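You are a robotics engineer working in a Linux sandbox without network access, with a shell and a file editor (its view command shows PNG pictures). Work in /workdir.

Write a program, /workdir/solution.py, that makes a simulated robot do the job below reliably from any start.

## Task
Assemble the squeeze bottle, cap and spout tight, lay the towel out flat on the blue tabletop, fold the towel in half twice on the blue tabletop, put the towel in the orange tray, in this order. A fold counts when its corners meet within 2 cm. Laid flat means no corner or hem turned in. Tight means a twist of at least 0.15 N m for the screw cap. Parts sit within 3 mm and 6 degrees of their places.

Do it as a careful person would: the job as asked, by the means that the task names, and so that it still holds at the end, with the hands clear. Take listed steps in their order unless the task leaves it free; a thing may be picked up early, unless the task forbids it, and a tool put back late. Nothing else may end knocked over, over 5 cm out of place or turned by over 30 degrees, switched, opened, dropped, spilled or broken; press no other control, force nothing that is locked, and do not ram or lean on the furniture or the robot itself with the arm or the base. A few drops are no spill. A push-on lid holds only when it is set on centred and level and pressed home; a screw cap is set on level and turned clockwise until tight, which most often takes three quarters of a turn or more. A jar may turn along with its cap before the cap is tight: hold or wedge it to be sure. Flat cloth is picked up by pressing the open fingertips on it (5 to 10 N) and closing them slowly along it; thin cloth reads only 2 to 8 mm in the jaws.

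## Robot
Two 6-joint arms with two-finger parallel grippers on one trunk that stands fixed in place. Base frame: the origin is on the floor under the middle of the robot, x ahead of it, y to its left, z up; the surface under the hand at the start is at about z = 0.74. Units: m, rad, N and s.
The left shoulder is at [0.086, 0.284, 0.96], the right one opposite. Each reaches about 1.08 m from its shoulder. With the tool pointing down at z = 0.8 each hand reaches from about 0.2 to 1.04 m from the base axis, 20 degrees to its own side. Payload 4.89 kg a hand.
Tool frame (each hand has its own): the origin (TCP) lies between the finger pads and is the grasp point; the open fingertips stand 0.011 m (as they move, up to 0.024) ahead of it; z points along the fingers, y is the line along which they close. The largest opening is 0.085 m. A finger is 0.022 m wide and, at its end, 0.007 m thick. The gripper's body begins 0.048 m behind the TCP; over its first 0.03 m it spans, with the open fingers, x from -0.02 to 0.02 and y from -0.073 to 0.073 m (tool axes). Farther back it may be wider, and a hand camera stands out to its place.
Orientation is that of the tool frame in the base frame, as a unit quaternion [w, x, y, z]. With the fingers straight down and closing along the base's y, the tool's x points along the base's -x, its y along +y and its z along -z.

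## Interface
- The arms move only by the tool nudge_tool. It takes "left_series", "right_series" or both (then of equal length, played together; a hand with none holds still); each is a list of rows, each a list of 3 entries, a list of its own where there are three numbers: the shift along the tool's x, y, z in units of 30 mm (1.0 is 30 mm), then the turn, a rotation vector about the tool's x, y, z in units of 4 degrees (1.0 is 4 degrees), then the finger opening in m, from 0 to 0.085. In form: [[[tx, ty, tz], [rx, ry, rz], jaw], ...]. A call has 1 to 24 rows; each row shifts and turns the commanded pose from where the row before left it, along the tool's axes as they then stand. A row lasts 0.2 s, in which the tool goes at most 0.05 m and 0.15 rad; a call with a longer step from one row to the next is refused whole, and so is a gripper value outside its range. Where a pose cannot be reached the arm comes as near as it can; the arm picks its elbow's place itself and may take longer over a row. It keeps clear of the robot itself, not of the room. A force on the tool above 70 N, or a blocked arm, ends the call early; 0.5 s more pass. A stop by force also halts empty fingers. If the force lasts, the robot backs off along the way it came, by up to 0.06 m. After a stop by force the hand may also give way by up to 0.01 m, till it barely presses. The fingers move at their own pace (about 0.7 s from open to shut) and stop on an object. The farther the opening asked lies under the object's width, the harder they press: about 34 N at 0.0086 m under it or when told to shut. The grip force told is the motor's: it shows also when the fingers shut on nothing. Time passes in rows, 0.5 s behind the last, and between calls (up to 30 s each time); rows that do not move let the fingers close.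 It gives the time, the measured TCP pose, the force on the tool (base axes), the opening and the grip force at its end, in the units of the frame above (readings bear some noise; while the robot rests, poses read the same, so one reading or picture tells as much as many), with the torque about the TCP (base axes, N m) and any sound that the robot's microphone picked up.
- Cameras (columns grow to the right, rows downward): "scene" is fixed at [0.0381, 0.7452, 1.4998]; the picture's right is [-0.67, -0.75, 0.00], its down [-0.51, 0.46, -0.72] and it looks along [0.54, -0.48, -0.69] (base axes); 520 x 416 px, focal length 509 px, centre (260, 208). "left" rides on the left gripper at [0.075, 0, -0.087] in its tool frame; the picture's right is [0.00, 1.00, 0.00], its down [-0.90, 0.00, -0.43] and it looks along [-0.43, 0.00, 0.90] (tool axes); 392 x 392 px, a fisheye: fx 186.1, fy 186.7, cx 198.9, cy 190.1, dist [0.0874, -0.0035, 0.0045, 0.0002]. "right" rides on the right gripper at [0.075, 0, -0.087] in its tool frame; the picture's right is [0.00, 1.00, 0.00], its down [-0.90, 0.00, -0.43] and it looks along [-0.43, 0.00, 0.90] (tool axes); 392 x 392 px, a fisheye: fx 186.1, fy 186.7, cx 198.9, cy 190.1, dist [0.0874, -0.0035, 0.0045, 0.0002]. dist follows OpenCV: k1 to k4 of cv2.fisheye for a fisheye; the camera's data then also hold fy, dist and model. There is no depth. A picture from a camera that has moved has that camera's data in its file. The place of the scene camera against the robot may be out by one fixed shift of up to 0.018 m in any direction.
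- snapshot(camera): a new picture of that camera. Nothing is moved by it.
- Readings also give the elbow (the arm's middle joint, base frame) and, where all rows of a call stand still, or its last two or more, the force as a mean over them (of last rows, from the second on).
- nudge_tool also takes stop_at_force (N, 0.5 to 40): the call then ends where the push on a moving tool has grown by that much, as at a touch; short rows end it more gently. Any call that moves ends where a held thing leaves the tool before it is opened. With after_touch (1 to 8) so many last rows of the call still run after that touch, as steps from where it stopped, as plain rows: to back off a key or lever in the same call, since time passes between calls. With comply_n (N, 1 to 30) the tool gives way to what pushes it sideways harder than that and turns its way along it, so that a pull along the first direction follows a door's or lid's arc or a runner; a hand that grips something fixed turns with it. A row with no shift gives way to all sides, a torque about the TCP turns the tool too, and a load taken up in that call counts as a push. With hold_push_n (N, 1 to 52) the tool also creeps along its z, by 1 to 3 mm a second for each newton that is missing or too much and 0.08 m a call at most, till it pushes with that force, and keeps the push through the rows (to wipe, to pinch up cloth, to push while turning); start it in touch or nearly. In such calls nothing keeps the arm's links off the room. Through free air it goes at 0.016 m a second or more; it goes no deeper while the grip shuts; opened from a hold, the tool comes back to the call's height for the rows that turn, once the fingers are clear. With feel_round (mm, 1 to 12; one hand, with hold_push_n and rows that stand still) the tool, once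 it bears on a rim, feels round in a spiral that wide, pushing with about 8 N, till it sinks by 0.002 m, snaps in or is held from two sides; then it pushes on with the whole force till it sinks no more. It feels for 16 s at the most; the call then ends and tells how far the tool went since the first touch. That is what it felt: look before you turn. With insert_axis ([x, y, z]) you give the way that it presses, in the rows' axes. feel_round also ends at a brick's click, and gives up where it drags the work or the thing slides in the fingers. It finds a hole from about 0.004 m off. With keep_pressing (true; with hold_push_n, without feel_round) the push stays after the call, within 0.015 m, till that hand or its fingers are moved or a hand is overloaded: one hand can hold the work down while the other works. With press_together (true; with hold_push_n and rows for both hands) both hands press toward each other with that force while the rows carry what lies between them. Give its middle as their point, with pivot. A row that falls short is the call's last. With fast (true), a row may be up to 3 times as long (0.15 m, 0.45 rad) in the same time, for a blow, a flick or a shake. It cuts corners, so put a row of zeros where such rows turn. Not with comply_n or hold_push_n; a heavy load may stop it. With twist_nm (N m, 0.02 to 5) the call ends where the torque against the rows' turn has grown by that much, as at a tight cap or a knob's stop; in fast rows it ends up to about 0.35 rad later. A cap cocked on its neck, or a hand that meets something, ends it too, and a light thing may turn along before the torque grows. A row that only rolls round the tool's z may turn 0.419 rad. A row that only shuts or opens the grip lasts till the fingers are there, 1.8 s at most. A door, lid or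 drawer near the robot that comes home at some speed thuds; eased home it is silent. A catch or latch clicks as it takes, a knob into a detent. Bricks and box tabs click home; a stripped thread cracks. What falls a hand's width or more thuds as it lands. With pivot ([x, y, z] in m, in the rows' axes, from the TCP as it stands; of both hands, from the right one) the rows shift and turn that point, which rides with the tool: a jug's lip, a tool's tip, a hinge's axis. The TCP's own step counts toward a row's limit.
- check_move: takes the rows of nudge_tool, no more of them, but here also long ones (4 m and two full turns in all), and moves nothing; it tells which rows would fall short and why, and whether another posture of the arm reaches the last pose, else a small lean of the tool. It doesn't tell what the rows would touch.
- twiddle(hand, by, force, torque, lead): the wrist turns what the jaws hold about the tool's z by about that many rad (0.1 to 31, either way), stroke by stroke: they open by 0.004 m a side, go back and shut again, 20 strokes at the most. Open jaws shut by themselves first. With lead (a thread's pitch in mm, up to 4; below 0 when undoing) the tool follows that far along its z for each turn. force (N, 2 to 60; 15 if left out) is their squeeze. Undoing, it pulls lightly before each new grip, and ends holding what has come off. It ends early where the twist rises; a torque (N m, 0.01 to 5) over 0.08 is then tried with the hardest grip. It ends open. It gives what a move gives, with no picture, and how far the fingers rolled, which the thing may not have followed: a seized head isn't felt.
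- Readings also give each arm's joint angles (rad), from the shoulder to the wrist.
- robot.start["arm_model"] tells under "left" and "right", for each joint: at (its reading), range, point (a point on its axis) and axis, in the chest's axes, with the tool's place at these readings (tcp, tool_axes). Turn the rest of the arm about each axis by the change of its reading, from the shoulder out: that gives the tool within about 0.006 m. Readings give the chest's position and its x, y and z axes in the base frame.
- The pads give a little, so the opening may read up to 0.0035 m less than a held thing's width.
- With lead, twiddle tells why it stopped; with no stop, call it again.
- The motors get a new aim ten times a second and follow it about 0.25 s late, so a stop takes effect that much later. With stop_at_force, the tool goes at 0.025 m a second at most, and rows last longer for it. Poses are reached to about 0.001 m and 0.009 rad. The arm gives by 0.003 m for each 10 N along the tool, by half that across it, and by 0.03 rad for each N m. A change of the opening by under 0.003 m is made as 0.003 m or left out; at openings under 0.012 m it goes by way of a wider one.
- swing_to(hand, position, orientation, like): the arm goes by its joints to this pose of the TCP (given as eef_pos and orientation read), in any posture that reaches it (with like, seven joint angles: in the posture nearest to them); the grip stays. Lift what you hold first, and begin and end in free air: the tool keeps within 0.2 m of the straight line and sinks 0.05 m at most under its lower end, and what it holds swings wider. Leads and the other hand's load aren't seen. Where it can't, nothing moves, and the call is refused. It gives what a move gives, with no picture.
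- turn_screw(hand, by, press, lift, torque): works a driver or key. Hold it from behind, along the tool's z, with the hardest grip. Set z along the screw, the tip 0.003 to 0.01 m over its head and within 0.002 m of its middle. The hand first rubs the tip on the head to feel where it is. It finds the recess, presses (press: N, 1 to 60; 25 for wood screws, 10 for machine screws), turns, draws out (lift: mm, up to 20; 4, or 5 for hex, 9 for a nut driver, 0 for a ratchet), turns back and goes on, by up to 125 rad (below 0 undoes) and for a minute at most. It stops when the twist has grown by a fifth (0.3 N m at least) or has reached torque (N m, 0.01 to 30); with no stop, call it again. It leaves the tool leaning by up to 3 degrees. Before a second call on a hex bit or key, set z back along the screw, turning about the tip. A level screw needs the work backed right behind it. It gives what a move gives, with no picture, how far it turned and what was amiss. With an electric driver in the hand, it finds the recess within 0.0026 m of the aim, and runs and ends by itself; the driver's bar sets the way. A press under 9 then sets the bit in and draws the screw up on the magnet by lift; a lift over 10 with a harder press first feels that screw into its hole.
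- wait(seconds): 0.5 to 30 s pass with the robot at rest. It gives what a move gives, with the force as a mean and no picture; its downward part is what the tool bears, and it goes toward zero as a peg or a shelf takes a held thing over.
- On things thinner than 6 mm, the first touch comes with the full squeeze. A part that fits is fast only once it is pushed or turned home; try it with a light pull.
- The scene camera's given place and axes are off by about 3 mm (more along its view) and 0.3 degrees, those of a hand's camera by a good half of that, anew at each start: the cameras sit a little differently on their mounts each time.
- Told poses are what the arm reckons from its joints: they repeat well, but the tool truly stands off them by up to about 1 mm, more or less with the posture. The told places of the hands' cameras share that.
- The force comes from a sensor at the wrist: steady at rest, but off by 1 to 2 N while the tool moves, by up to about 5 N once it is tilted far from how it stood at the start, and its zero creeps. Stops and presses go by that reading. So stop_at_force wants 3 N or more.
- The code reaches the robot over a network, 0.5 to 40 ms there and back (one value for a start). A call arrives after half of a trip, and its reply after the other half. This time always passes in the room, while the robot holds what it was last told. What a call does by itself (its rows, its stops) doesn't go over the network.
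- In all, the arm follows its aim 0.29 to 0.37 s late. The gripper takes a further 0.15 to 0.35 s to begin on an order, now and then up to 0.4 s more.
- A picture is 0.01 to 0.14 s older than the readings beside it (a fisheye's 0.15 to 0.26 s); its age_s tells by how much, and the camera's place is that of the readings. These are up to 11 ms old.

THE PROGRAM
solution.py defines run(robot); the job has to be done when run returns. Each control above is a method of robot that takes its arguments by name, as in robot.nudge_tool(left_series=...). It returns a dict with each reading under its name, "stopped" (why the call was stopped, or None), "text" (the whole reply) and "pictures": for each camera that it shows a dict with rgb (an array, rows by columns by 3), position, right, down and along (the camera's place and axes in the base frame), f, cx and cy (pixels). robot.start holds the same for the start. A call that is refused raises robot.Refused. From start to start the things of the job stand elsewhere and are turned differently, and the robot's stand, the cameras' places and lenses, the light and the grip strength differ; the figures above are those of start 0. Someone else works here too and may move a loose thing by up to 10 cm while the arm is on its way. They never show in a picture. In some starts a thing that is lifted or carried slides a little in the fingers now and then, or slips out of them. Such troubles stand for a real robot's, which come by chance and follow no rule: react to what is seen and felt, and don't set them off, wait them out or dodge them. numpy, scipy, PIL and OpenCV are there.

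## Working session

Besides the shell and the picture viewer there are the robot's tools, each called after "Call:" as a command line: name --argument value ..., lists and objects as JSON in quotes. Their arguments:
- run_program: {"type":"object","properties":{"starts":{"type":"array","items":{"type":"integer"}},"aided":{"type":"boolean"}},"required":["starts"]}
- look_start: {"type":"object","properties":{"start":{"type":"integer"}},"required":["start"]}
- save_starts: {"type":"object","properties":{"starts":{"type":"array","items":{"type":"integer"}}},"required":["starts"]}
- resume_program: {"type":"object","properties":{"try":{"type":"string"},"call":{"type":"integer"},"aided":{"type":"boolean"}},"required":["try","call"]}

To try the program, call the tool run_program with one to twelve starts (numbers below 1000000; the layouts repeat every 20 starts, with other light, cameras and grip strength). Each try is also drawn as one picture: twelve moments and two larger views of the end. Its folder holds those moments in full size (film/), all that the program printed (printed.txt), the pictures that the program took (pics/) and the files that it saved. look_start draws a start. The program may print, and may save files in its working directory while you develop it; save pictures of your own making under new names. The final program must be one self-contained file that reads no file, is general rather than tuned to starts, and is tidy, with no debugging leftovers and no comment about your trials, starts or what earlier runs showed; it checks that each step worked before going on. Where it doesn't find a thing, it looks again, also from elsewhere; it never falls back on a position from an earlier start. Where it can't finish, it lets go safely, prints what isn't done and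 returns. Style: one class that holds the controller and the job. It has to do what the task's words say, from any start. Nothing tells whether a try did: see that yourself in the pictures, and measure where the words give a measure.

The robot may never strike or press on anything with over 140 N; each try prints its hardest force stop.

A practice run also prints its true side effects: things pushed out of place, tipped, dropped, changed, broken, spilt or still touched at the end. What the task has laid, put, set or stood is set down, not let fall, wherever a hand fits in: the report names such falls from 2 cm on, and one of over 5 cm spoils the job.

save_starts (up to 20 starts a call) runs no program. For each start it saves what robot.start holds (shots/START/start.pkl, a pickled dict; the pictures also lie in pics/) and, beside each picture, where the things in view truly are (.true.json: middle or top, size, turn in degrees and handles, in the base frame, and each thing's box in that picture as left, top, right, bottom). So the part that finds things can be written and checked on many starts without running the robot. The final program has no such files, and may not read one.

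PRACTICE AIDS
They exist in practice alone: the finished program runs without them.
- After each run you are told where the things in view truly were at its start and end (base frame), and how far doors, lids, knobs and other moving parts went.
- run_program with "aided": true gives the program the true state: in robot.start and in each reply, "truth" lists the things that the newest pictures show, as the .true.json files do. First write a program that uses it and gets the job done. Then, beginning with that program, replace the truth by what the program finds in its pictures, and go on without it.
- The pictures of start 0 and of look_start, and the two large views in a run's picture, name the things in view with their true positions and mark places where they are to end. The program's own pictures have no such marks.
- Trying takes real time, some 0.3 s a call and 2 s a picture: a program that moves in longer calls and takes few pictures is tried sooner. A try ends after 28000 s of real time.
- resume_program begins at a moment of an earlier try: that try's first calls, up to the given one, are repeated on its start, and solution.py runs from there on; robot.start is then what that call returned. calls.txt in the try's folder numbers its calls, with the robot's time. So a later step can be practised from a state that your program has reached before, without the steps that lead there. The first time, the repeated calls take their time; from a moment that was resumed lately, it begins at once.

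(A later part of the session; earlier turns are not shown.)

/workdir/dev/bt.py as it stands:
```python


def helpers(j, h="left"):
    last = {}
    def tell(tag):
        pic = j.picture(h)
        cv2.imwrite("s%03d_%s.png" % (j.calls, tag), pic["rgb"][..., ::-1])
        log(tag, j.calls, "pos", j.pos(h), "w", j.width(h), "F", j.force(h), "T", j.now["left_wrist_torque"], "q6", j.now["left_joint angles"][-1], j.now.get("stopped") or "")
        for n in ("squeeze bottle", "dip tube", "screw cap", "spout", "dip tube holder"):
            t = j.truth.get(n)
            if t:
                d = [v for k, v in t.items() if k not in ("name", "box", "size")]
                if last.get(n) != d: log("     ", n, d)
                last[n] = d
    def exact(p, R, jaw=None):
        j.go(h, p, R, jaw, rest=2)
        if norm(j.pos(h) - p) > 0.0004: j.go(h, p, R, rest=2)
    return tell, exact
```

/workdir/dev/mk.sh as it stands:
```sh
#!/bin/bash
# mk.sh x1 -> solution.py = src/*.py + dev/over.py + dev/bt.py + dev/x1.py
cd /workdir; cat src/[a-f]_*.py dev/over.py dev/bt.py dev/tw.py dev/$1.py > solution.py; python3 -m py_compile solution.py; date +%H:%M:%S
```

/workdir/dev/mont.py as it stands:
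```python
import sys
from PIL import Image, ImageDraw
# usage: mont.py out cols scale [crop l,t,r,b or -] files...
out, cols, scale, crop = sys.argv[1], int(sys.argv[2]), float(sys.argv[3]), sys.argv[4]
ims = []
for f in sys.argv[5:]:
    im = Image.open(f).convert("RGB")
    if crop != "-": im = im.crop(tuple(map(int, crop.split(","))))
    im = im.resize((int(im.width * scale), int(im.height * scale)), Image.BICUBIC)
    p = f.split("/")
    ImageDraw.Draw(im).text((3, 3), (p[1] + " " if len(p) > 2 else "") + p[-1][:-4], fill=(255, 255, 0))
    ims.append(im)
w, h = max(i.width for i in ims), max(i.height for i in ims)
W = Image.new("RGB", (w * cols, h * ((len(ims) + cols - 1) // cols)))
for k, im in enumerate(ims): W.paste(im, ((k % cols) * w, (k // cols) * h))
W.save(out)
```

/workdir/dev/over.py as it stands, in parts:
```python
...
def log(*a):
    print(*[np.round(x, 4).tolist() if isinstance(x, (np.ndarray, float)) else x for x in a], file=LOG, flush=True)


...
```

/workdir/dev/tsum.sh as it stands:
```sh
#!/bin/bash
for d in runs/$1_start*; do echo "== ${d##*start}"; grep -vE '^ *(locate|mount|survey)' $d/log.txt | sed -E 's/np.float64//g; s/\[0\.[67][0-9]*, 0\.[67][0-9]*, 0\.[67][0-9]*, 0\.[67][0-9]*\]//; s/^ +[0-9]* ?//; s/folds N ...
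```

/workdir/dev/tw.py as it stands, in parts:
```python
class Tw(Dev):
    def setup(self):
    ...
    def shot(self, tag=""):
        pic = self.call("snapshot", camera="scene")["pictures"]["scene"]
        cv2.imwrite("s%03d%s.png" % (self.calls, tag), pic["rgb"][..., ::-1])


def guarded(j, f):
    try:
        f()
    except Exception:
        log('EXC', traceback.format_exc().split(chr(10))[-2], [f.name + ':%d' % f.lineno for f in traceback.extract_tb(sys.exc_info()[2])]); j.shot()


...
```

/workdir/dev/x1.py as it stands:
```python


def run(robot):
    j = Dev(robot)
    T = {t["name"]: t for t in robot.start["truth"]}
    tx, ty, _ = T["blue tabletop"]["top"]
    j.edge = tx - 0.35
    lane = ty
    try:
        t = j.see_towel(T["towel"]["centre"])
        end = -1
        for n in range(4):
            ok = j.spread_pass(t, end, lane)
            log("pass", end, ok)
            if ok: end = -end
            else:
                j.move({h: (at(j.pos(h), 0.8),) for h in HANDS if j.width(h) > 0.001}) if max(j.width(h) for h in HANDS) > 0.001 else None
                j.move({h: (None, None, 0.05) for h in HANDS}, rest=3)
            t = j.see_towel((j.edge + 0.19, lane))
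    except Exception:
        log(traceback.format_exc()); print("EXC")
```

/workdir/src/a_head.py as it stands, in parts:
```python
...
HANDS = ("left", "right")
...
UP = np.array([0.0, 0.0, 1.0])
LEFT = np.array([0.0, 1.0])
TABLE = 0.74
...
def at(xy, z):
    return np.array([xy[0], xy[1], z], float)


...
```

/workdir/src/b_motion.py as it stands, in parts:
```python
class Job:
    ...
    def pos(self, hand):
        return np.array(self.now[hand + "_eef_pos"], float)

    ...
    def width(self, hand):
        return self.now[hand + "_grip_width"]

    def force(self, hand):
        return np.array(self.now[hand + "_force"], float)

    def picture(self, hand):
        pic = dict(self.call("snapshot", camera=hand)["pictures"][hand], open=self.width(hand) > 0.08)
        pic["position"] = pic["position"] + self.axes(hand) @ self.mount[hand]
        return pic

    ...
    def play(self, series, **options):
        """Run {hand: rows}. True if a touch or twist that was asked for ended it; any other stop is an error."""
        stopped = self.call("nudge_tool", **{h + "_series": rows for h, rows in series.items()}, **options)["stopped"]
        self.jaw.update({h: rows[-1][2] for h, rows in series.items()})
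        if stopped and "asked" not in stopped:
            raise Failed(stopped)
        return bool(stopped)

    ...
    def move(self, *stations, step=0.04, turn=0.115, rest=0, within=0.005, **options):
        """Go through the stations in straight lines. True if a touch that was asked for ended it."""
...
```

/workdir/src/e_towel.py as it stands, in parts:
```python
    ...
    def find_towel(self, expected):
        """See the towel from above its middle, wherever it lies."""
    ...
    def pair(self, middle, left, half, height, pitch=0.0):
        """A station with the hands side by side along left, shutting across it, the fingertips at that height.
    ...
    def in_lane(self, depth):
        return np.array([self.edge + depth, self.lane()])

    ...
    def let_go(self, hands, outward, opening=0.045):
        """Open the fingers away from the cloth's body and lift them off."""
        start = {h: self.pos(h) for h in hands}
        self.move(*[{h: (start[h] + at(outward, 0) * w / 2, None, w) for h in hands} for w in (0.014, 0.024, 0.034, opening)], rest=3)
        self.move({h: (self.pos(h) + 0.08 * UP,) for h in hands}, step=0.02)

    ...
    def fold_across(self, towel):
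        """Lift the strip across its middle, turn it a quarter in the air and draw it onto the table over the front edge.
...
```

Call:
run_program --starts '[0,1,2,8,12,13]' --aided true

```text
start 0: the program ran to its end; ended at 453 s after 156 calls; force stops 0; side effects: none; picture: runs/041_start0/film.png
truly, at the start (base frame, m): squeeze bottle middle [0.739, 0.541, 0.804], turned -37.0 degrees; dip tube middle [0.734, 0.434, 0.806], turned -59.0 degrees; screw cap middle [0.469, 0.439, 0.752], turned -122.0 degrees; spout middle [0.759, 0.385, 0.806], turned -59.0 degrees; towel middle [0.65, 0.091, 0.76], its own corners [[0.599, 0.023, 0.741], [0.655, -0.021, 0.743], [0.639, 0.209, 0.741], [0.576, 0.231, 0.741]], 28% lying open; blue tabletop top [0.72, 0.05, 0.74], turned 90.0 degrees; tray top [0.61, -0.315, 0.744], turned -90.0 degrees; dip tube holder middle [0.747, 0.413, 0.765], turned -59.0 degrees
truly, at the end (base frame, m): squeeze bottle middle [0.739, 0.541, 0.804], turned -37.0 degrees; dip tube middle [0.734, 0.434, 0.806], turned -59.0 degrees; screw cap middle [0.469, 0.439, 0.752], turned -122.0 degrees; spout middle [0.759, 0.385, 0.806], turned -59.0 degrees; towel middle [0.497, 0.017, 0.745], its own corners [[0.362, -0.115, 0.757], [0.653, -0.044, 0.752], [0.589, 0.255, 0.745], [0.44, 0.154, 0.741]], 65% lying open; blue tabletop top [0.72, 0.05, 0.74], turned 90.0 degrees; tray top [0.61, -0.315, 0.744], turned -90.0 degrees; orange tray middle [0.61, -0.315, 0.757], turned -90.0 degrees; squeeze bottle leaflet middle [0.947, 0.279, 0.873], turned -86.0 degrees

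start 1: the program ran to its end; ended at 469 s after 148 calls; force stops 0; side effects: none; picture: runs/041_start1/film.png
truly, at the start (base frame, m): squeeze bottle middle [0.709, 0.279, 0.804], turned -47.0 degrees; dip tube middle [0.813, 0.19, 0.806], turned -91.0 degrees; screw cap middle [0.541, 0.322, 0.752], turned -48.0 degrees; spout middle [0.808, 0.135, 0.806], turned -91.0 degrees; towel middle [0.66, -0.019, 0.758], its own corners [[0.591, -0.079, 0.741], [0.664, -0.137, 0.741], [0.642, 0.078, 0.741], [0.619, 0.098, 0.741]], 26% lying open; blue tabletop top [0.77, -0.05, 0.74], turned 90.0 degrees; tray top [0.66, -0.415, 0.744], turned -90.0 degrees; orange tray middle [0.66, -0.415, 0.757], turned -90.0 degrees; dip tube holder middle [0.813, 0.166, 0.765], turned -91.0 degrees
truly, at the end (base frame, m): squeeze bottle middle [0.709, 0.279, 0.804], turned -47.0 degrees; dip tube middle [0.812, 0.189, 0.806], turned -80.0 degrees; screw cap middle [0.541, 0.322, 0.752], turned -48.0 degrees; spout middle [0.809, 0.135, 0.806], turned -78.0 degrees; towel middle [0.573, -0.069, 0.742], its own corners [[0.422, -0.281, 0.741], [0.722, -0.269, 0.748], [0.728, 0.143, 0.741], [0.445, 0.11, 0.756]], 94% lying open; blue tabletop top [0.77, -0.05, 0.74], turned 90.0 degrees; tray top [0.66, -0.415, 0.744], turned -90.0 degrees; dip tube holder middle [0.811, 0.165, 0.765], turned -91.0 degrees; orange tray middle [0.66, -0.415, 0.757], turned -90.0 degrees

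start 2: the program ran to its end; ended at 277 s after 94 calls; force stops 0; side effects: none; picture: runs/041_start2/film.png
truly, at the start (base frame, m): squeeze bottle middle [0.644, 0.335, 0.804], turned -56.0 degrees; dip tube middle [0.761, 0.293, 0.806], turned -125.0 degrees; screw cap middle [0.47, 0.34, 0.752], turned -121.0 degrees; spout middle [0.727, 0.251, 0.806], turned -125.0 degrees; towel middle [0.616, 0.037, 0.759], its own corners [[0.534, 0.012, 0.741], [0.553, -0.058, 0.752], [0.684, 0.139, 0.741], [0.577, 0.173, 0.741]], 29% lying open; blue tabletop top [0.72, 0.0, 0.74], turned 90.0 degrees; tray top [0.61, -0.365, 0.744], turned -90.0 degrees; dip tube holder middle [0.747, 0.273, 0.765], turned -125.0 degrees; orange tray middle [0.61, -0.365, 0.757], turned -90.0 degrees
truly, at the end (base frame, m): squeeze bottle middle [0.644, 0.335, 0.804], turned -56.0 degrees; dip tube middle [0.761, 0.293, 0.806], turned -125.0 degrees; screw cap middle [0.47, 0.34, 0.752], turned -121.0 degrees; spout middle [0.727, 0.251, 0.806], turned -125.0 degrees; towel middle [0.605, -0.362, 0.748], its own corners [[0.507, -0.447, 0.745], [0.498, -0.436, 0.746], [0.493, -0.427, 0.751], [0.495, -0.395, 0.749]], 27% lying open; blue tabletop top [0.72, 0.0, 0.74], turned 90.0 degrees; tray top [0.61, -0.365, 0.744], turned -90.0 degrees; orange tray middle [0.61, -0.365, 0.757], turned -90.0 degrees; stoppers carton middle [0.87, -0.45, 0.767], turned -84.0 degrees; washed medium beaker middle [0.978, -0.35, 0.787], turned -77.0 degrees; ph strips carton middle [0.84, -0.6, 0.755], turned -87.0 degrees; washed large beaker middle [0.99, -0.46, 0.796], turned -66.0 degrees; washed medium beaker middle [0.99, -0.26, 0.787], turned -88.0 degrees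; washed small beaker middle [0.978, -0.17, 0.776], turned -99.0 degrees; bottle labels carton middle [0.98, -0.61, 0.785], turned -90.0 degrees

start 8: the program ran to its end; ended at 266 s after 96 calls; force stops 0; side effects: none; picture: runs/041_start8/film.png
truly, at the start (base frame, m): squeeze bottle middle [0.769, 0.507, 0.804], turned -169.0 degrees; dip tube middle [0.853, 0.354, 0.806], turned -82.0 degrees; screw cap middle [0.878, 0.471, 0.752], turned 98.0 degrees; spout middle [0.856, 0.299, 0.806], turned -82.0 degrees; towel middle [0.715, 0.13, 0.758], its own corners [[0.654, 0.076, 0.741], [0.708, 0.01, 0.742], [0.744, 0.239, 0.741], [0.645, 0.209, 0.741]], 27% lying open; blue tabletop top [0.77, 0.05, 0.74], turned 90.0 degrees; tray top [0.66, -0.315, 0.744], turned -90.0 degrees; orange tray middle [0.66, -0.315, 0.757], turned -90.0 degrees
truly, at the end (base frame, m): squeeze bottle middle [0.769, 0.507, 0.804], turned -169.0 degrees; dip tube middle [0.853, 0.354, 0.806], turned -82.0 degrees; screw cap middle [0.878, 0.471, 0.752], turned 98.0 degrees; spout middle [0.856, 0.299, 0.806], turned -82.0 degrees; towel middle [0.669, 0.019, 0.751], its own corners [[0.687, -0.074, 0.749], [0.618, -0.065, 0.747], [0.626, 0.105, 0.77], [0.68, -0.04, 0.769]], 25% lying open; blue tabletop top [0.77, 0.05, 0.74], turned 90.0 degrees; tray top [0.66, -0.315, 0.744], turned -90.0 degrees; squeeze bottle leaflet middle [1.008, 0.218, 0.873], turned -91.0 degrees; dip tube holder middle [0.856, 0.33, 0.765], turned -82.0 degrees; orange tray middle [0.66, -0.315, 0.757], turned -90.0 degrees

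start 12: the program ran to its end; ended at 277 s after 101 calls; force stops 0; side effects: none; picture: runs/041_start12/film.png
truly, at the start (base frame, m): squeeze bottle middle [0.69, 0.318, 0.804], turned -126.0 degrees; dip tube middle [0.871, 0.258, 0.806], turned -72.0 degrees; screw cap middle [0.824, 0.367, 0.752], turned -108.0 degrees; spout middle [0.884, 0.205, 0.806], turned -72.0 degrees; towel middle [0.685, 0.089, 0.757], its own corners [[0.644, 0.021, 0.741], [0.694, -0.031, 0.743], [0.704, 0.226, 0.741], [0.571, 0.205, 0.741]], 30% lying open; blue tabletop top [0.82, 0.0, 0.74], turned 90.0 degrees; tray top [0.71, -0.365, 0.744], turned -90.0 degrees; orange tray middle [0.71, -0.365, 0.757], turned -90.0 degrees
truly, at the end (base frame, m): squeeze bottle middle [0.69, 0.318, 0.804], turned -126.0 degrees; dip tube middle [0.871, 0.258, 0.806], turned -72.0 degrees; screw cap middle [0.824, 0.367, 0.752], turned -108.0 degrees; spout middle [0.884, 0.205, 0.806], turned -72.0 degrees; towel middle [0.7, -0.371, 0.748], its own corners [[0.607, -0.458, 0.745], [0.6, -0.445, 0.746], [0.599, -0.451, 0.748], [0.596, -0.445, 0.749]], 26% lying open; blue tabletop top [0.82, 0.0, 0.74], turned 90.0 degrees; tray top [0.71, -0.365, 0.744], turned -90.0 degrees; orange tray middle [0.71, -0.365, 0.757], turned -90.0 degrees; stoppers carton middle [0.97, -0.45, 0.767], turned -84.0 degrees; washed medium beaker middle [1.078, -0.35, 0.787], turned -77.0 degrees; ph strips carton middle [0.94, -0.6, 0.755], turned -87.0 degrees; washed large beaker middle [1.09, -0.46, 0.796], turned -66.0 degrees; washed medium beaker middle [1.09, -0.26, 0.787], turned -88.0 degrees; washed small beaker middle [1.078, -0.17, 0.776], turned -99.0 degrees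; bottle labels carton middle [1.08, -0.61, 0.785], turned -90.0 degrees

start 13: the program ran to its end; ended at 296 s after 105 calls; force stops 0; side effects: none; picture: runs/041_start13/film.png
truly, at the start (base frame, m): squeeze bottle middle [0.606, 0.296, 0.804], turned 128.0 degrees; dip tube middle [0.806, 0.298, 0.806], turned -103.0 degrees; screw cap middle [0.717, 0.259, 0.752], turned 17.0 degrees; spout middle [0.79, 0.246, 0.806], turned -103.0 degrees; towel middle [0.679, 0.034, 0.758], its own corners [[0.578, 0.003, 0.741], [0.64, -0.066, 0.741], [0.734, 0.152, 0.741], [0.671, 0.176, 0.741]], 26% lying open; blue tabletop top [0.77, -0.05, 0.74], turned 90.0 degrees; tray top [0.66, -0.415, 0.744], turned -90.0 degrees; dip tube holder middle [0.8, 0.275, 0.765], turned -103.0 degrees; orange tray middle [0.66, -0.415, 0.757], turned -90.0 degrees; squeeze bottle leaflet middle [0.985, 0.183, 0.873], turned -96.0 degrees; lens tissues carton middle [0.89, 0.54, 0.757], turned -93.0 degrees
truly, at the end (base frame, m): squeeze bottle middle [0.606, 0.296, 0.804], turned 128.0 degrees; dip tube middle [0.806, 0.298, 0.806], turned -103.0 degrees; screw cap middle [0.717, 0.259, 0.752], turned 17.0 degrees; spout middle [0.79, 0.246, 0.806], turned -103.0 degrees; towel middle [0.656, -0.423, 0.748], its own corners [[0.554, -0.504, 0.746], [0.56, -0.503, 0.745], [0.562, -0.51, 0.75], [0.552, -0.496, 0.748]], 26% lying open; blue tabletop top [0.77, -0.05, 0.74], turned 90.0 degrees; tray top [0.66, -0.415, 0.744], turned -90.0 degrees; orange tray middle [0.66, -0.415, 0.757], turned -90.0 degrees; stoppers carton middle [0.92, -0.5, 0.767], turned -84.0 degrees; washed medium beaker middle [1.028, -0.4, 0.787], turned -77.0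 degrees; ph strips carton middle [0.89, -0.65, 0.755], turned -87.0 degrees; washed large beaker middle [1.04, -0.51, 0.796], turned -66.0 degrees; washed medium beaker middle [1.04, -0.31, 0.787], turned -88.0 degrees; washed small beaker middle [1.028, -0.22, 0.776], turned -99.0 degrees; bottle labels carton middle [1.03, -0.66, 0.785], turned -90.0 degrees
```

```bash
cd /workdir; dev/tsum.sh 041
```

```text
== 0
see 2 t 2 0.28 0.804 [71, 67] ;-;hang -1 False;p[.27, .27];slack 0.0315
15 t 46 0.64 0.784 ;-;hang 1 False;p[.23, .86];slack 0.0568
30 t 95 0.74 0.768 ;-;hang -1 False right;p[.23, .23];slack 0.0967
43 t 138 0.74 0.787 ;-;hang 1 False;p[.39, .51];slack 0.0461
56 t 180 0.8 0.772 ;-;hang -1 False right;p[.23, .2];slack 0.0555
69 t 216 0.72 0.775 ;-;hang 1 False;p[.23, .7];slack 0.0291
84 t 260 0.77 0.775 ;-;hang -1 False left;p[.2, .23];slack 0.0771
97 t 296 0.75 0.766 ;-;hang 1 False;p[.59, .51];slack 0.0314
111 t 338 0.83 0.764 ;-;hang -1 False right;p[.23, .2];slack 0.0789
126 t 377 0.66 0.78 ;-;hang 1 False;p[.23, .47];slack 0.0441
141 t 415 0.81 0.762 ;-;hang -1 False left;p[.2, .23];slack 0.0753
155 t 452 0.65 0.768 ;EXC <run_path>.Stop: cap ;

== 1
see 2 t 2 0.26 0.809 [93, 30] ;-;hang -1 False;p[.03, .41];p[.84, .41];slack 0.0772
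17 t 54 0.59 0.785 ;-;hang 1 False;p[.32, .23];slack -0.031
31 t 100 0.55 0.793 ;-;p[.41]
47 t 146 0.3 0.786 ;-;hang -1 False;p[.35, .93];slack 0.0305
60 t 188 0.34 0.797 ;-;hang 1 False;p[.72, .35];slack .48
74 t 226 0.45 0.786 ;-;hang -1 False;p[.32, .35];slack -0.0382
88 t 276 0.54 0.771 ;-;hang 1 False;p[.23, .41];slack -0.0359
103 t 327 0.52 0.773 ;-;hang -1 False;p[.29, .32];slack -0.0382
118 t 376 0.56 0.764 ;-;hang 1 False;p[.29, .23];slack -0.0241
133 t 426 0.46 0.784 ;-;hang -1 False;p[.35, .23];slack .29;dip tube holder [0.811, 0.165, 0.765] tilt 0
147 t 469 0.94 0.76 ;EXC <run_path>.Stop: cap ;

== 12
see 2 t 2 0.3 0.8 [72] 
4 t 4 0.3 0.8 [72] ;-;hang -1 False;p[.2, .31];slack 0.0213
18 t 45 0.66 0.784 ;-;hang 1 False;p[.2, .23];slack 0.0106
33 t 84 0.93 0.768 ;-;hang -1 True;p[.23, .2];slack -.03
46 t 121 0.84 0.751 ;-;slide
56 t 142 1.0 0.748 ;folds 0 0.322 0.446 0.9795 .96;p[.23, .27]
67 t 183 0.49 0.755 [7, 7] ;folds 1 0.1646 0.4581 0.9589 0.0134;sense 1;p[.43, .39]
84 t 234 0.26 0.755 [5, 4, 5, 6, 8, 4] [[1, -1, -2], [0, 4, -1], [-1, 0, 1], [-1, -3, 3]];folds 2 0.2305 0.1657 0.9773 .82;scooped .39;lifted .35
100 t 277 0.26 0.765 [15, 11, 6, 17, 5, 7] [[7, -8, -2], [0, 5, -1], [-1, -1, 1], [-4, 5, 2]];EXC <run_path>.Stop: cap ;

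== 13
see 2 t 3 0.26 0.8 [93, 67] 
4 t 4 0.26 0.8 [93, 67] ;-;hang -1 False;p[.12, .36];slack -0.0382;mishap the towel is not in the fingers
22 t 64 0.32 0.795 ;-;hang 1 False;p[.32, 0.0104];slack 0.0475
35 t 104 0.79 0.777 ;-;hang -1 True;p[.28, .24];slack -.07
50 t 144 0.84 0.746 ;-;slide
58 t 163 1.0 0.746 ;folds 0 0.3194 0.4457 0.9734 0.0108;p[.24, .24]
71 t 201 0.51 0.757 [10, 5] ;folds 1 0.1644 0.4562 0.9459 0.0175;sense 1;p[.32, .4]
88 t 253 0.27 0.765 [10, 4, 13, 13, 22, 9] [[-2, -3, 0], [7, -9, -2], [-2, 1, 1], [-4, 10, 0]];folds 2 0.2272 0.1692 0.9649 .97;scooped .6;lifted .36
104 t 296 0.26 0.769 [6, 11, 9, 8, 11, 17] [[-3, -1, -1], [3, 0, -2], [5, -7, 3], [-5, 7, 1]];EXC <run_path>.Stop: cap ;

== 2
see 2 t 2 0.29 0.804 [73] ;-;hang -1 False;p[.35, .35];slack 0.0418
15 t 47 0.77 0.772 ;-;hang 1 True;p[.23, .23];slack -.59
28 t 84 0.9 0.768 ;-;hang -1 True;p[.23, .23];slack -.07
41 t 130 0.85 0.745 ;-;slide
49 t 148 1.0 0.745 ;folds 0 0.3206 0.4461 0.9797 0.0105;p[.23, .35]
60 t 187 0.5 0.755 [8, 9] ;folds 1 0.1654 0.4561 0.9517 0.0134;sense 1;p[.35, .35]
76 t 232 0.25 0.761 [7, 4, 4, 5, 6, 3] [[1, -2, -2], [-1, 4, 0], [-1, 0, 1], [1, -1, 3]];folds 2 0.2279 0.1642 0.9755 0.0104;scooped .72;lifted .35
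93 t 277 0.27 0.777 [14, 25, 11, 54, 41, 32] [[9, -21, -3], [0, -10, -2], [-5, -1, 3], [-3, 31, 1]];EXC <run_path>.Stop: cap ;

== 8
see 2 t 2 0.27 0.804 [85] 
4 t 4 0.27 0.804 [85] ;-;hang -1 False;p[.53, .47];slack 0.0587
18 t 47 0.7 0.773 ;-;hang 1 False;p[.25, .4];slack .99
33 t 90 0.88 0.767 ;-;hang -1 True;p[.25, .25];slack .08
46 t 126 0.82 0.752 ;-;slide
54 t 145 1.0 0.749 ;folds 0 0.3192 0.4436 0.9815 0.01;p[.25, .25]
65 t 177 0.51 0.754 [5, 8] ;folds 1 0.1645 0.4541 0.963 0.0126;sense 1;p[.47, .4]
82 t 225 0.31 0.771 [7, 9] ;-;hang 1 False;p[.32, .65];slack 0.1159
95 t 266 0.25 0.794 [70, 40, 70] ;EXC <run_path>.Stop: cap ;
```

```bash
cd /workdir && python3 dev/mont.py tmp/a.png 5 0.48 40,0,580,410 $(ls runs/041_start0/m*.png | sed -n 2,11p) $(ls runs/041_start1/m*.png | sed -n 2,11p) runs/041_start8/m082.png runs/041_start2/m093.png runs/041_start12/m100.png runs/041_start13/m088.png runs/041_start13/m104.png
```

```text
(no output)
```

View /workdir/tmp/a.png

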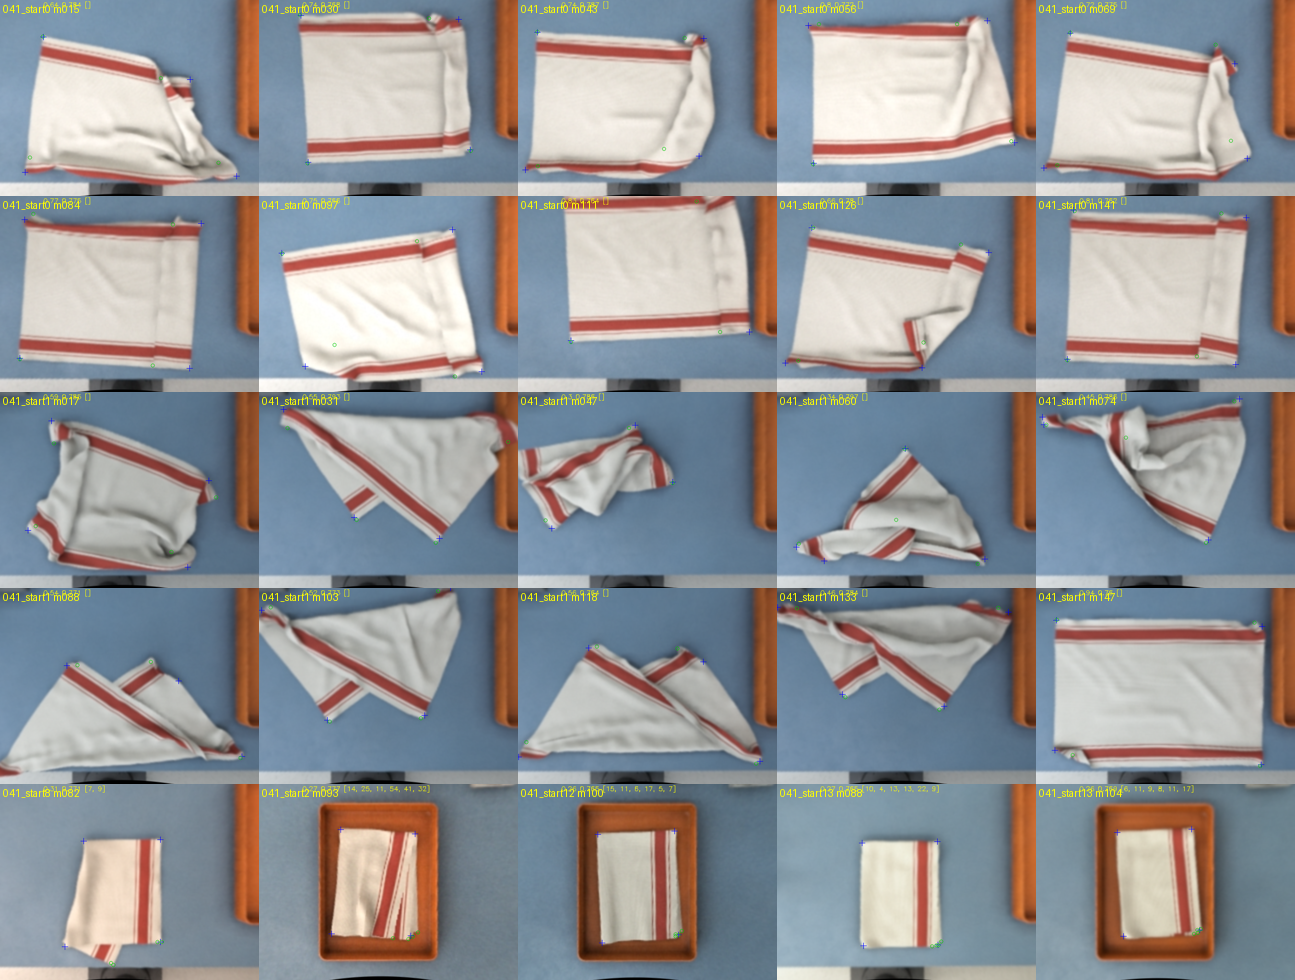

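```bash
cd /workdir
cat > dev/y11.py <<'EOF'


class T2(Tw):
    def lay(self, half, path, step=0.014):
        stations = [self.pair(self.in_lane(depth) + aside * LEFT, LEFT, half, height, pitch) for depth, aside, height, pitch in path]
        self.shot("turned")
        for k, s in enumerate(stations):
            self.move(s, step=0.025 if k == 0 else step, rest=2 * (k == 0))
            self.shot("lay%d" % k)
            if k < 3:
                for h in HANDS: cv2.imwrite("k%03d%s.png" % (self.calls, h), self.picture(h)["rgb"][..., ::-1])
        self.let_go(HANDS, (1, 0), 0.03)


def run(robot):
    j = T2(robot); j.setup()
    def f():
        j.fold_across(j.find_towel(j.in_lane(0.18)))
        j.find_towel(j.in_lane(0.18))
    guarded(j, f)
EOF
dev/mk.sh y11
```

```text
10:26:39
```

Call:
resume_program --try "041_start8" --call 65 --aided true

```text
start 8: the program ran to its end; ended at 226 s after 32 calls; force stops 0; side effects: none; picture: runs/042_start8/film.png
truly, at the start (base frame, m): squeeze bottle middle [0.769, 0.507, 0.804], turned -169.0 degrees; dip tube middle [0.853, 0.354, 0.806], turned -82.0 degrees; screw cap middle [0.878, 0.471, 0.752], turned 98.0 degrees; spout middle [0.856, 0.299, 0.806], turned -82.0 degrees; towel middle [0.715, 0.13, 0.758], its own corners [[0.654, 0.076, 0.741], [0.708, 0.01, 0.742], [0.744, 0.239, 0.741], [0.645, 0.209, 0.741]], 27% lying open; blue tabletop top [0.77, 0.05, 0.74], turned 90.0 degrees; tray top [0.66, -0.315, 0.744], turned -90.0 degrees; orange tray middle [0.66, -0.315, 0.757], turned -90.0 degrees
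truly, at the end (base frame, m): squeeze bottle middle [0.769, 0.507, 0.804], turned -169.0 degrees; dip tube middle [0.853, 0.354, 0.806], turned -82.0 degrees; screw cap middle [0.878, 0.471, 0.752], turned 98.0 degrees; spout middle [0.856, 0.299, 0.806], turned -82.0 degrees; towel middle [0.565, 0.027, 0.744], its own corners [[0.465, -0.052, 0.741], [0.466, -0.049, 0.743], [0.456, -0.046, 0.743], [0.463, -0.049, 0.746]], 26% lying open; blue tabletop top [0.77, 0.05, 0.74], turned 90.0 degrees; tray top [0.66, -0.315, 0.744], turned -90.0 degrees; squeeze bottle leaflet middle [1.008, 0.218, 0.873], turned -91.0 degrees; dip tube holder middle [0.856, 0.33, 0.765], turned -82.0 degrees; orange tray middle [0.66, -0.315, 0.757], turned -90.0 degrees
```

```bash
cd /workdir && dev/tsum.sh 042; python3 dev/mont.py tmp/a.png 4 0.8 100,60,500,416 runs/042_start8/s*.png runs/042_start8/k*.png
cat > dev/y12.py <<'EOF'


def run(robot):
    j = Tw(robot); j.setup()
    def f():
        t = j.find_towel(j.in_lane(0.18))
        near = (t.corners[-1, 1][0] + t.corners[-1, -1][0]) / 2 - j.edge
        k = 0
        for opening, push, per in ((0.04, 7, 0.005), (0.04, 3, 0.005), (0.04, 1.5, 0.005), (0.034, 5, 0.005), (0.04, 4, 0.04), (0.05, 3, 0.005), (0.04, 14, 0.005), (0.034, 2, 0.04), (0.04, 7, 0.04), (0.05, 9, 0.005)):
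            half = 0.19 - 0.04 * (k % 4); depth = near + (0.032, 0.10, 0.066)[k // 4]; k += 1
            station = j.pair(j.in_lane(depth), LEFT, half, 0.0)
            j.move({h: (at(p, max(j.pos(h)[2], TABLE + 0.06)), r, opening) for h, (p, r) in station.items()},
                   {h: (p + 0.015 * UP,) for h, (p, r) in station.items()}, rest=1, within=0.002)
            j.move({h: (p + 0.005 * UP, r) for h, (p, r) in station.items()}, step=0.005, stop_at_force=3)
            jaws = [*[opening] * 5, *np.arange(opening, 0.001, -per), 0, 0, 0]
            j.play({h: [[[0, 0, 0], [0, 0, 0], float(w)] for w in jaws] for h in HANDS}, hold_push_n=push)
            w0 = [j.width(h) for h in HANDS]; z = [j.pos(h)[2] for h in HANDS]; F = [j.force(h)[2] for h in HANDS]
            j.move({h: (j.pos(h) + 0.012 * UP,) for h in HANDS}, rest=1, within=1)
            w1 = [j.width(h) for h in HANDS]
            j.move({h: (j.pos(h) - 0.011 * UP,) for h in HANDS}, rest=1, within=1)
            j.play({h: [[[0, 0, 0], [0, 0, 0], float(w)] for w in (0.012, 0.02, 0.03, 0.04, 0.05, 0.05, 0.05)] for h in HANDS}, hold_push_n=3)
            j.move({h: (j.pos(h) + 0.03 * UP,) for h in HANDS}, within=1)
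            log("P", opening, push, per, w0, w1, z, F)
        j.find_towel(j.in_lane(0.18))
    guarded(j, f)
EOF
dev/mk.sh y12
```

```text
== 8
see 2 t 178 0.51 0.754 [5, 8] ;sense 1;p[.47, .4]
32 t 226 0.26 0.754 [4, 11, 10, 6, 4, 8] [[3, -3, -2], [4, 0, 0], [-7, 3, 0], [1, 0, 3]];

10:35:47
```

View /workdir/tmp/a.png

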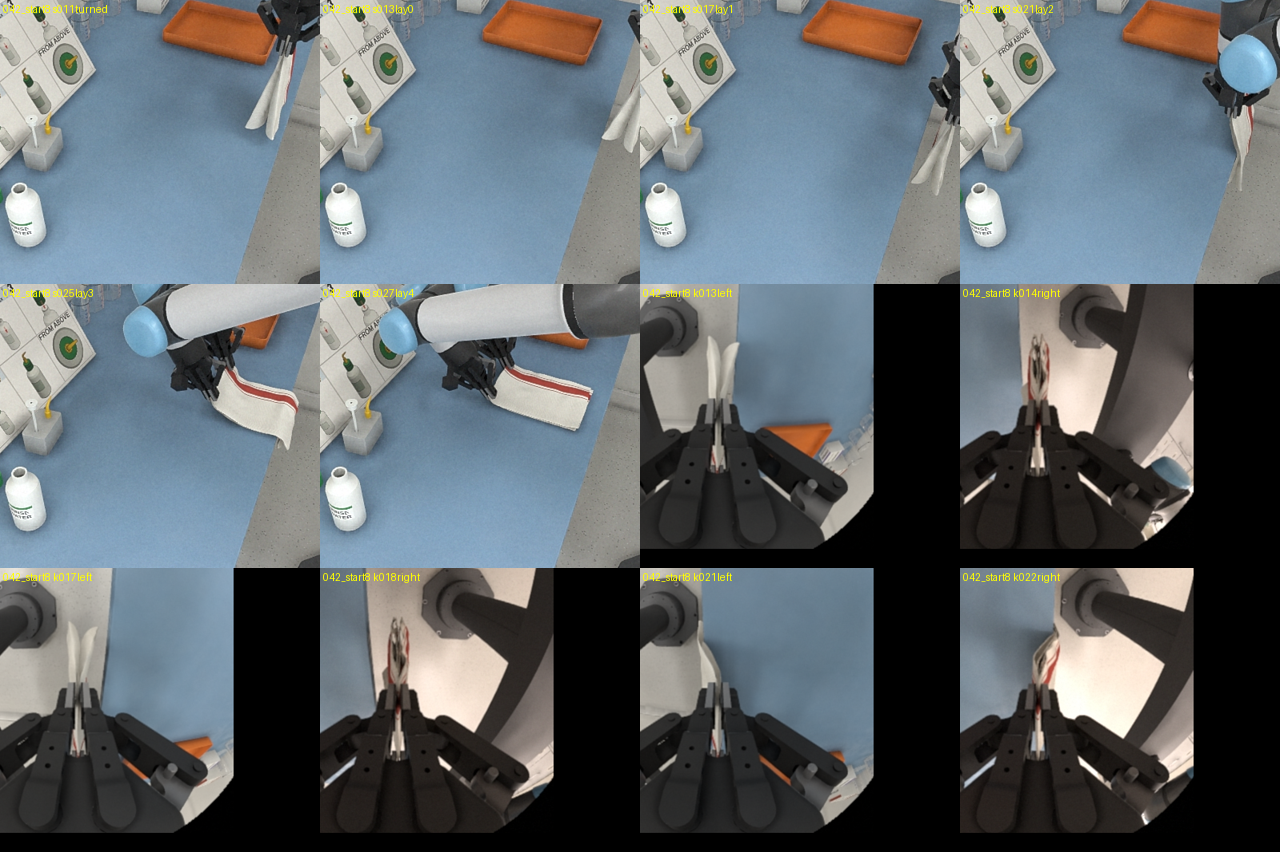

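Call:
resume_program --try "041_start8" --call 65 --aided true

```text
start 8: the program ran to its end; ended at 357 s after 77 calls; force stops 0; side effects: none; picture: runs/043_start8/film.png
truly, at the start (base frame, m): squeeze bottle middle [0.769, 0.507, 0.804], turned -169.0 degrees; dip tube middle [0.853, 0.354, 0.806], turned -82.0 degrees; screw cap middle [0.878, 0.471, 0.752], turned 98.0 degrees; spout middle [0.856, 0.299, 0.806], turned -82.0 degrees; towel middle [0.715, 0.13, 0.758], its own corners [[0.654, 0.076, 0.741], [0.708, 0.01, 0.742], [0.744, 0.239, 0.741], [0.645, 0.209, 0.741]], 27% lying open; blue tabletop top [0.77, 0.05, 0.74], turned 90.0 degrees; tray top [0.66, -0.315, 0.744], turned -90.0 degrees; orange tray middle [0.66, -0.315, 0.757], turned -90.0 degrees
truly, at the end (base frame, m): squeeze bottle middle [0.769, 0.507, 0.804], turned -169.0 degrees; dip tube middle [0.853, 0.354, 0.806], turned -82.0 degrees; screw cap middle [0.878, 0.471, 0.752], turned 98.0 degrees; spout middle [0.856, 0.299, 0.806], turned -82.0 degrees; towel middle [0.582, 0.042, 0.744], its own corners [[0.506, -0.172, 0.742], [0.513, -0.169, 0.741], [0.521, 0.261, 0.741], [0.508, 0.253, 0.742]], 48% lying open; blue tabletop top [0.77, 0.05, 0.74], turned 90.0 degrees; tray top [0.66, -0.315, 0.744], turned -90.0 degrees; squeeze bottle leaflet middle [1.008, 0.218, 0.873], turned -91.0 degrees; dip tube holder middle [0.856, 0.33, 0.765], turned -82.0 degrees; orange tray middle [0.66, -0.315, 0.757], turned -90.0 degrees
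```

```bash
cd /workdir; sed 's/np.float64//g' runs/043_start8/log.txt
```

```text
see 2 t 178 0.51 0.754 [5, 8] [0.743, 0.741, 0.741, 0.742]
P 0.04 7 0.005 [0.0025, 0.0035] [0.0025, 0.0032] [(0.7665), (0.7666)] [(7.3), (7.0)]
P 0.04 3 0.005 [0.0025, 0.006] [0.002, 0.0047] [(0.7667), (0.7682)] [(3.1), (4.0)]
P 0.04 1.5 0.005 [0.002, 0.002] [0.002, 0.002] [(0.7678), (0.7668)] [(1.6), (0.9)]
P 0.034 5 0.005 [0.0025, 0.002] [0.0025, 0.002] [(0.7673), (0.767)] [(4.8), (5.0)]
P 0.04 4 0.04 [0.0035, 0.0032] [0.0035, 0.0027] [(0.7666), (0.7666)] [(4.4), (3.2)]
P 0.05 3 0.005 [0.0045, 0.0105] [0.0035, 0.01] [(0.7709), (0.7663)] [(3.8), (3.0)]
P 0.04 14 0.005 [0.0107, 0.0047] [0.0107, 0.002] [(0.7661), (0.766)] [(13.3), (13.2)]
P 0.034 2 0.04 [0.0027, 0.002] [0.0025, 0.002] [(0.7672), (0.767)] [(2.2), (2.6)]
P 0.04 7 0.04 [0.004, 0.0025] [0.004, 0.0025] [(0.7666), (0.7666)] [(7.1), (6.7)]
P 0.05 9 0.005 [0.0045, 0.0045] [0.004, 0.0025] [(0.7667), (0.7658)] [(8.8), (9.3)]
see 77 t 357 0.48 0.756 [8, 15] [0.742, 0.741, 0.741, 0.742]
```

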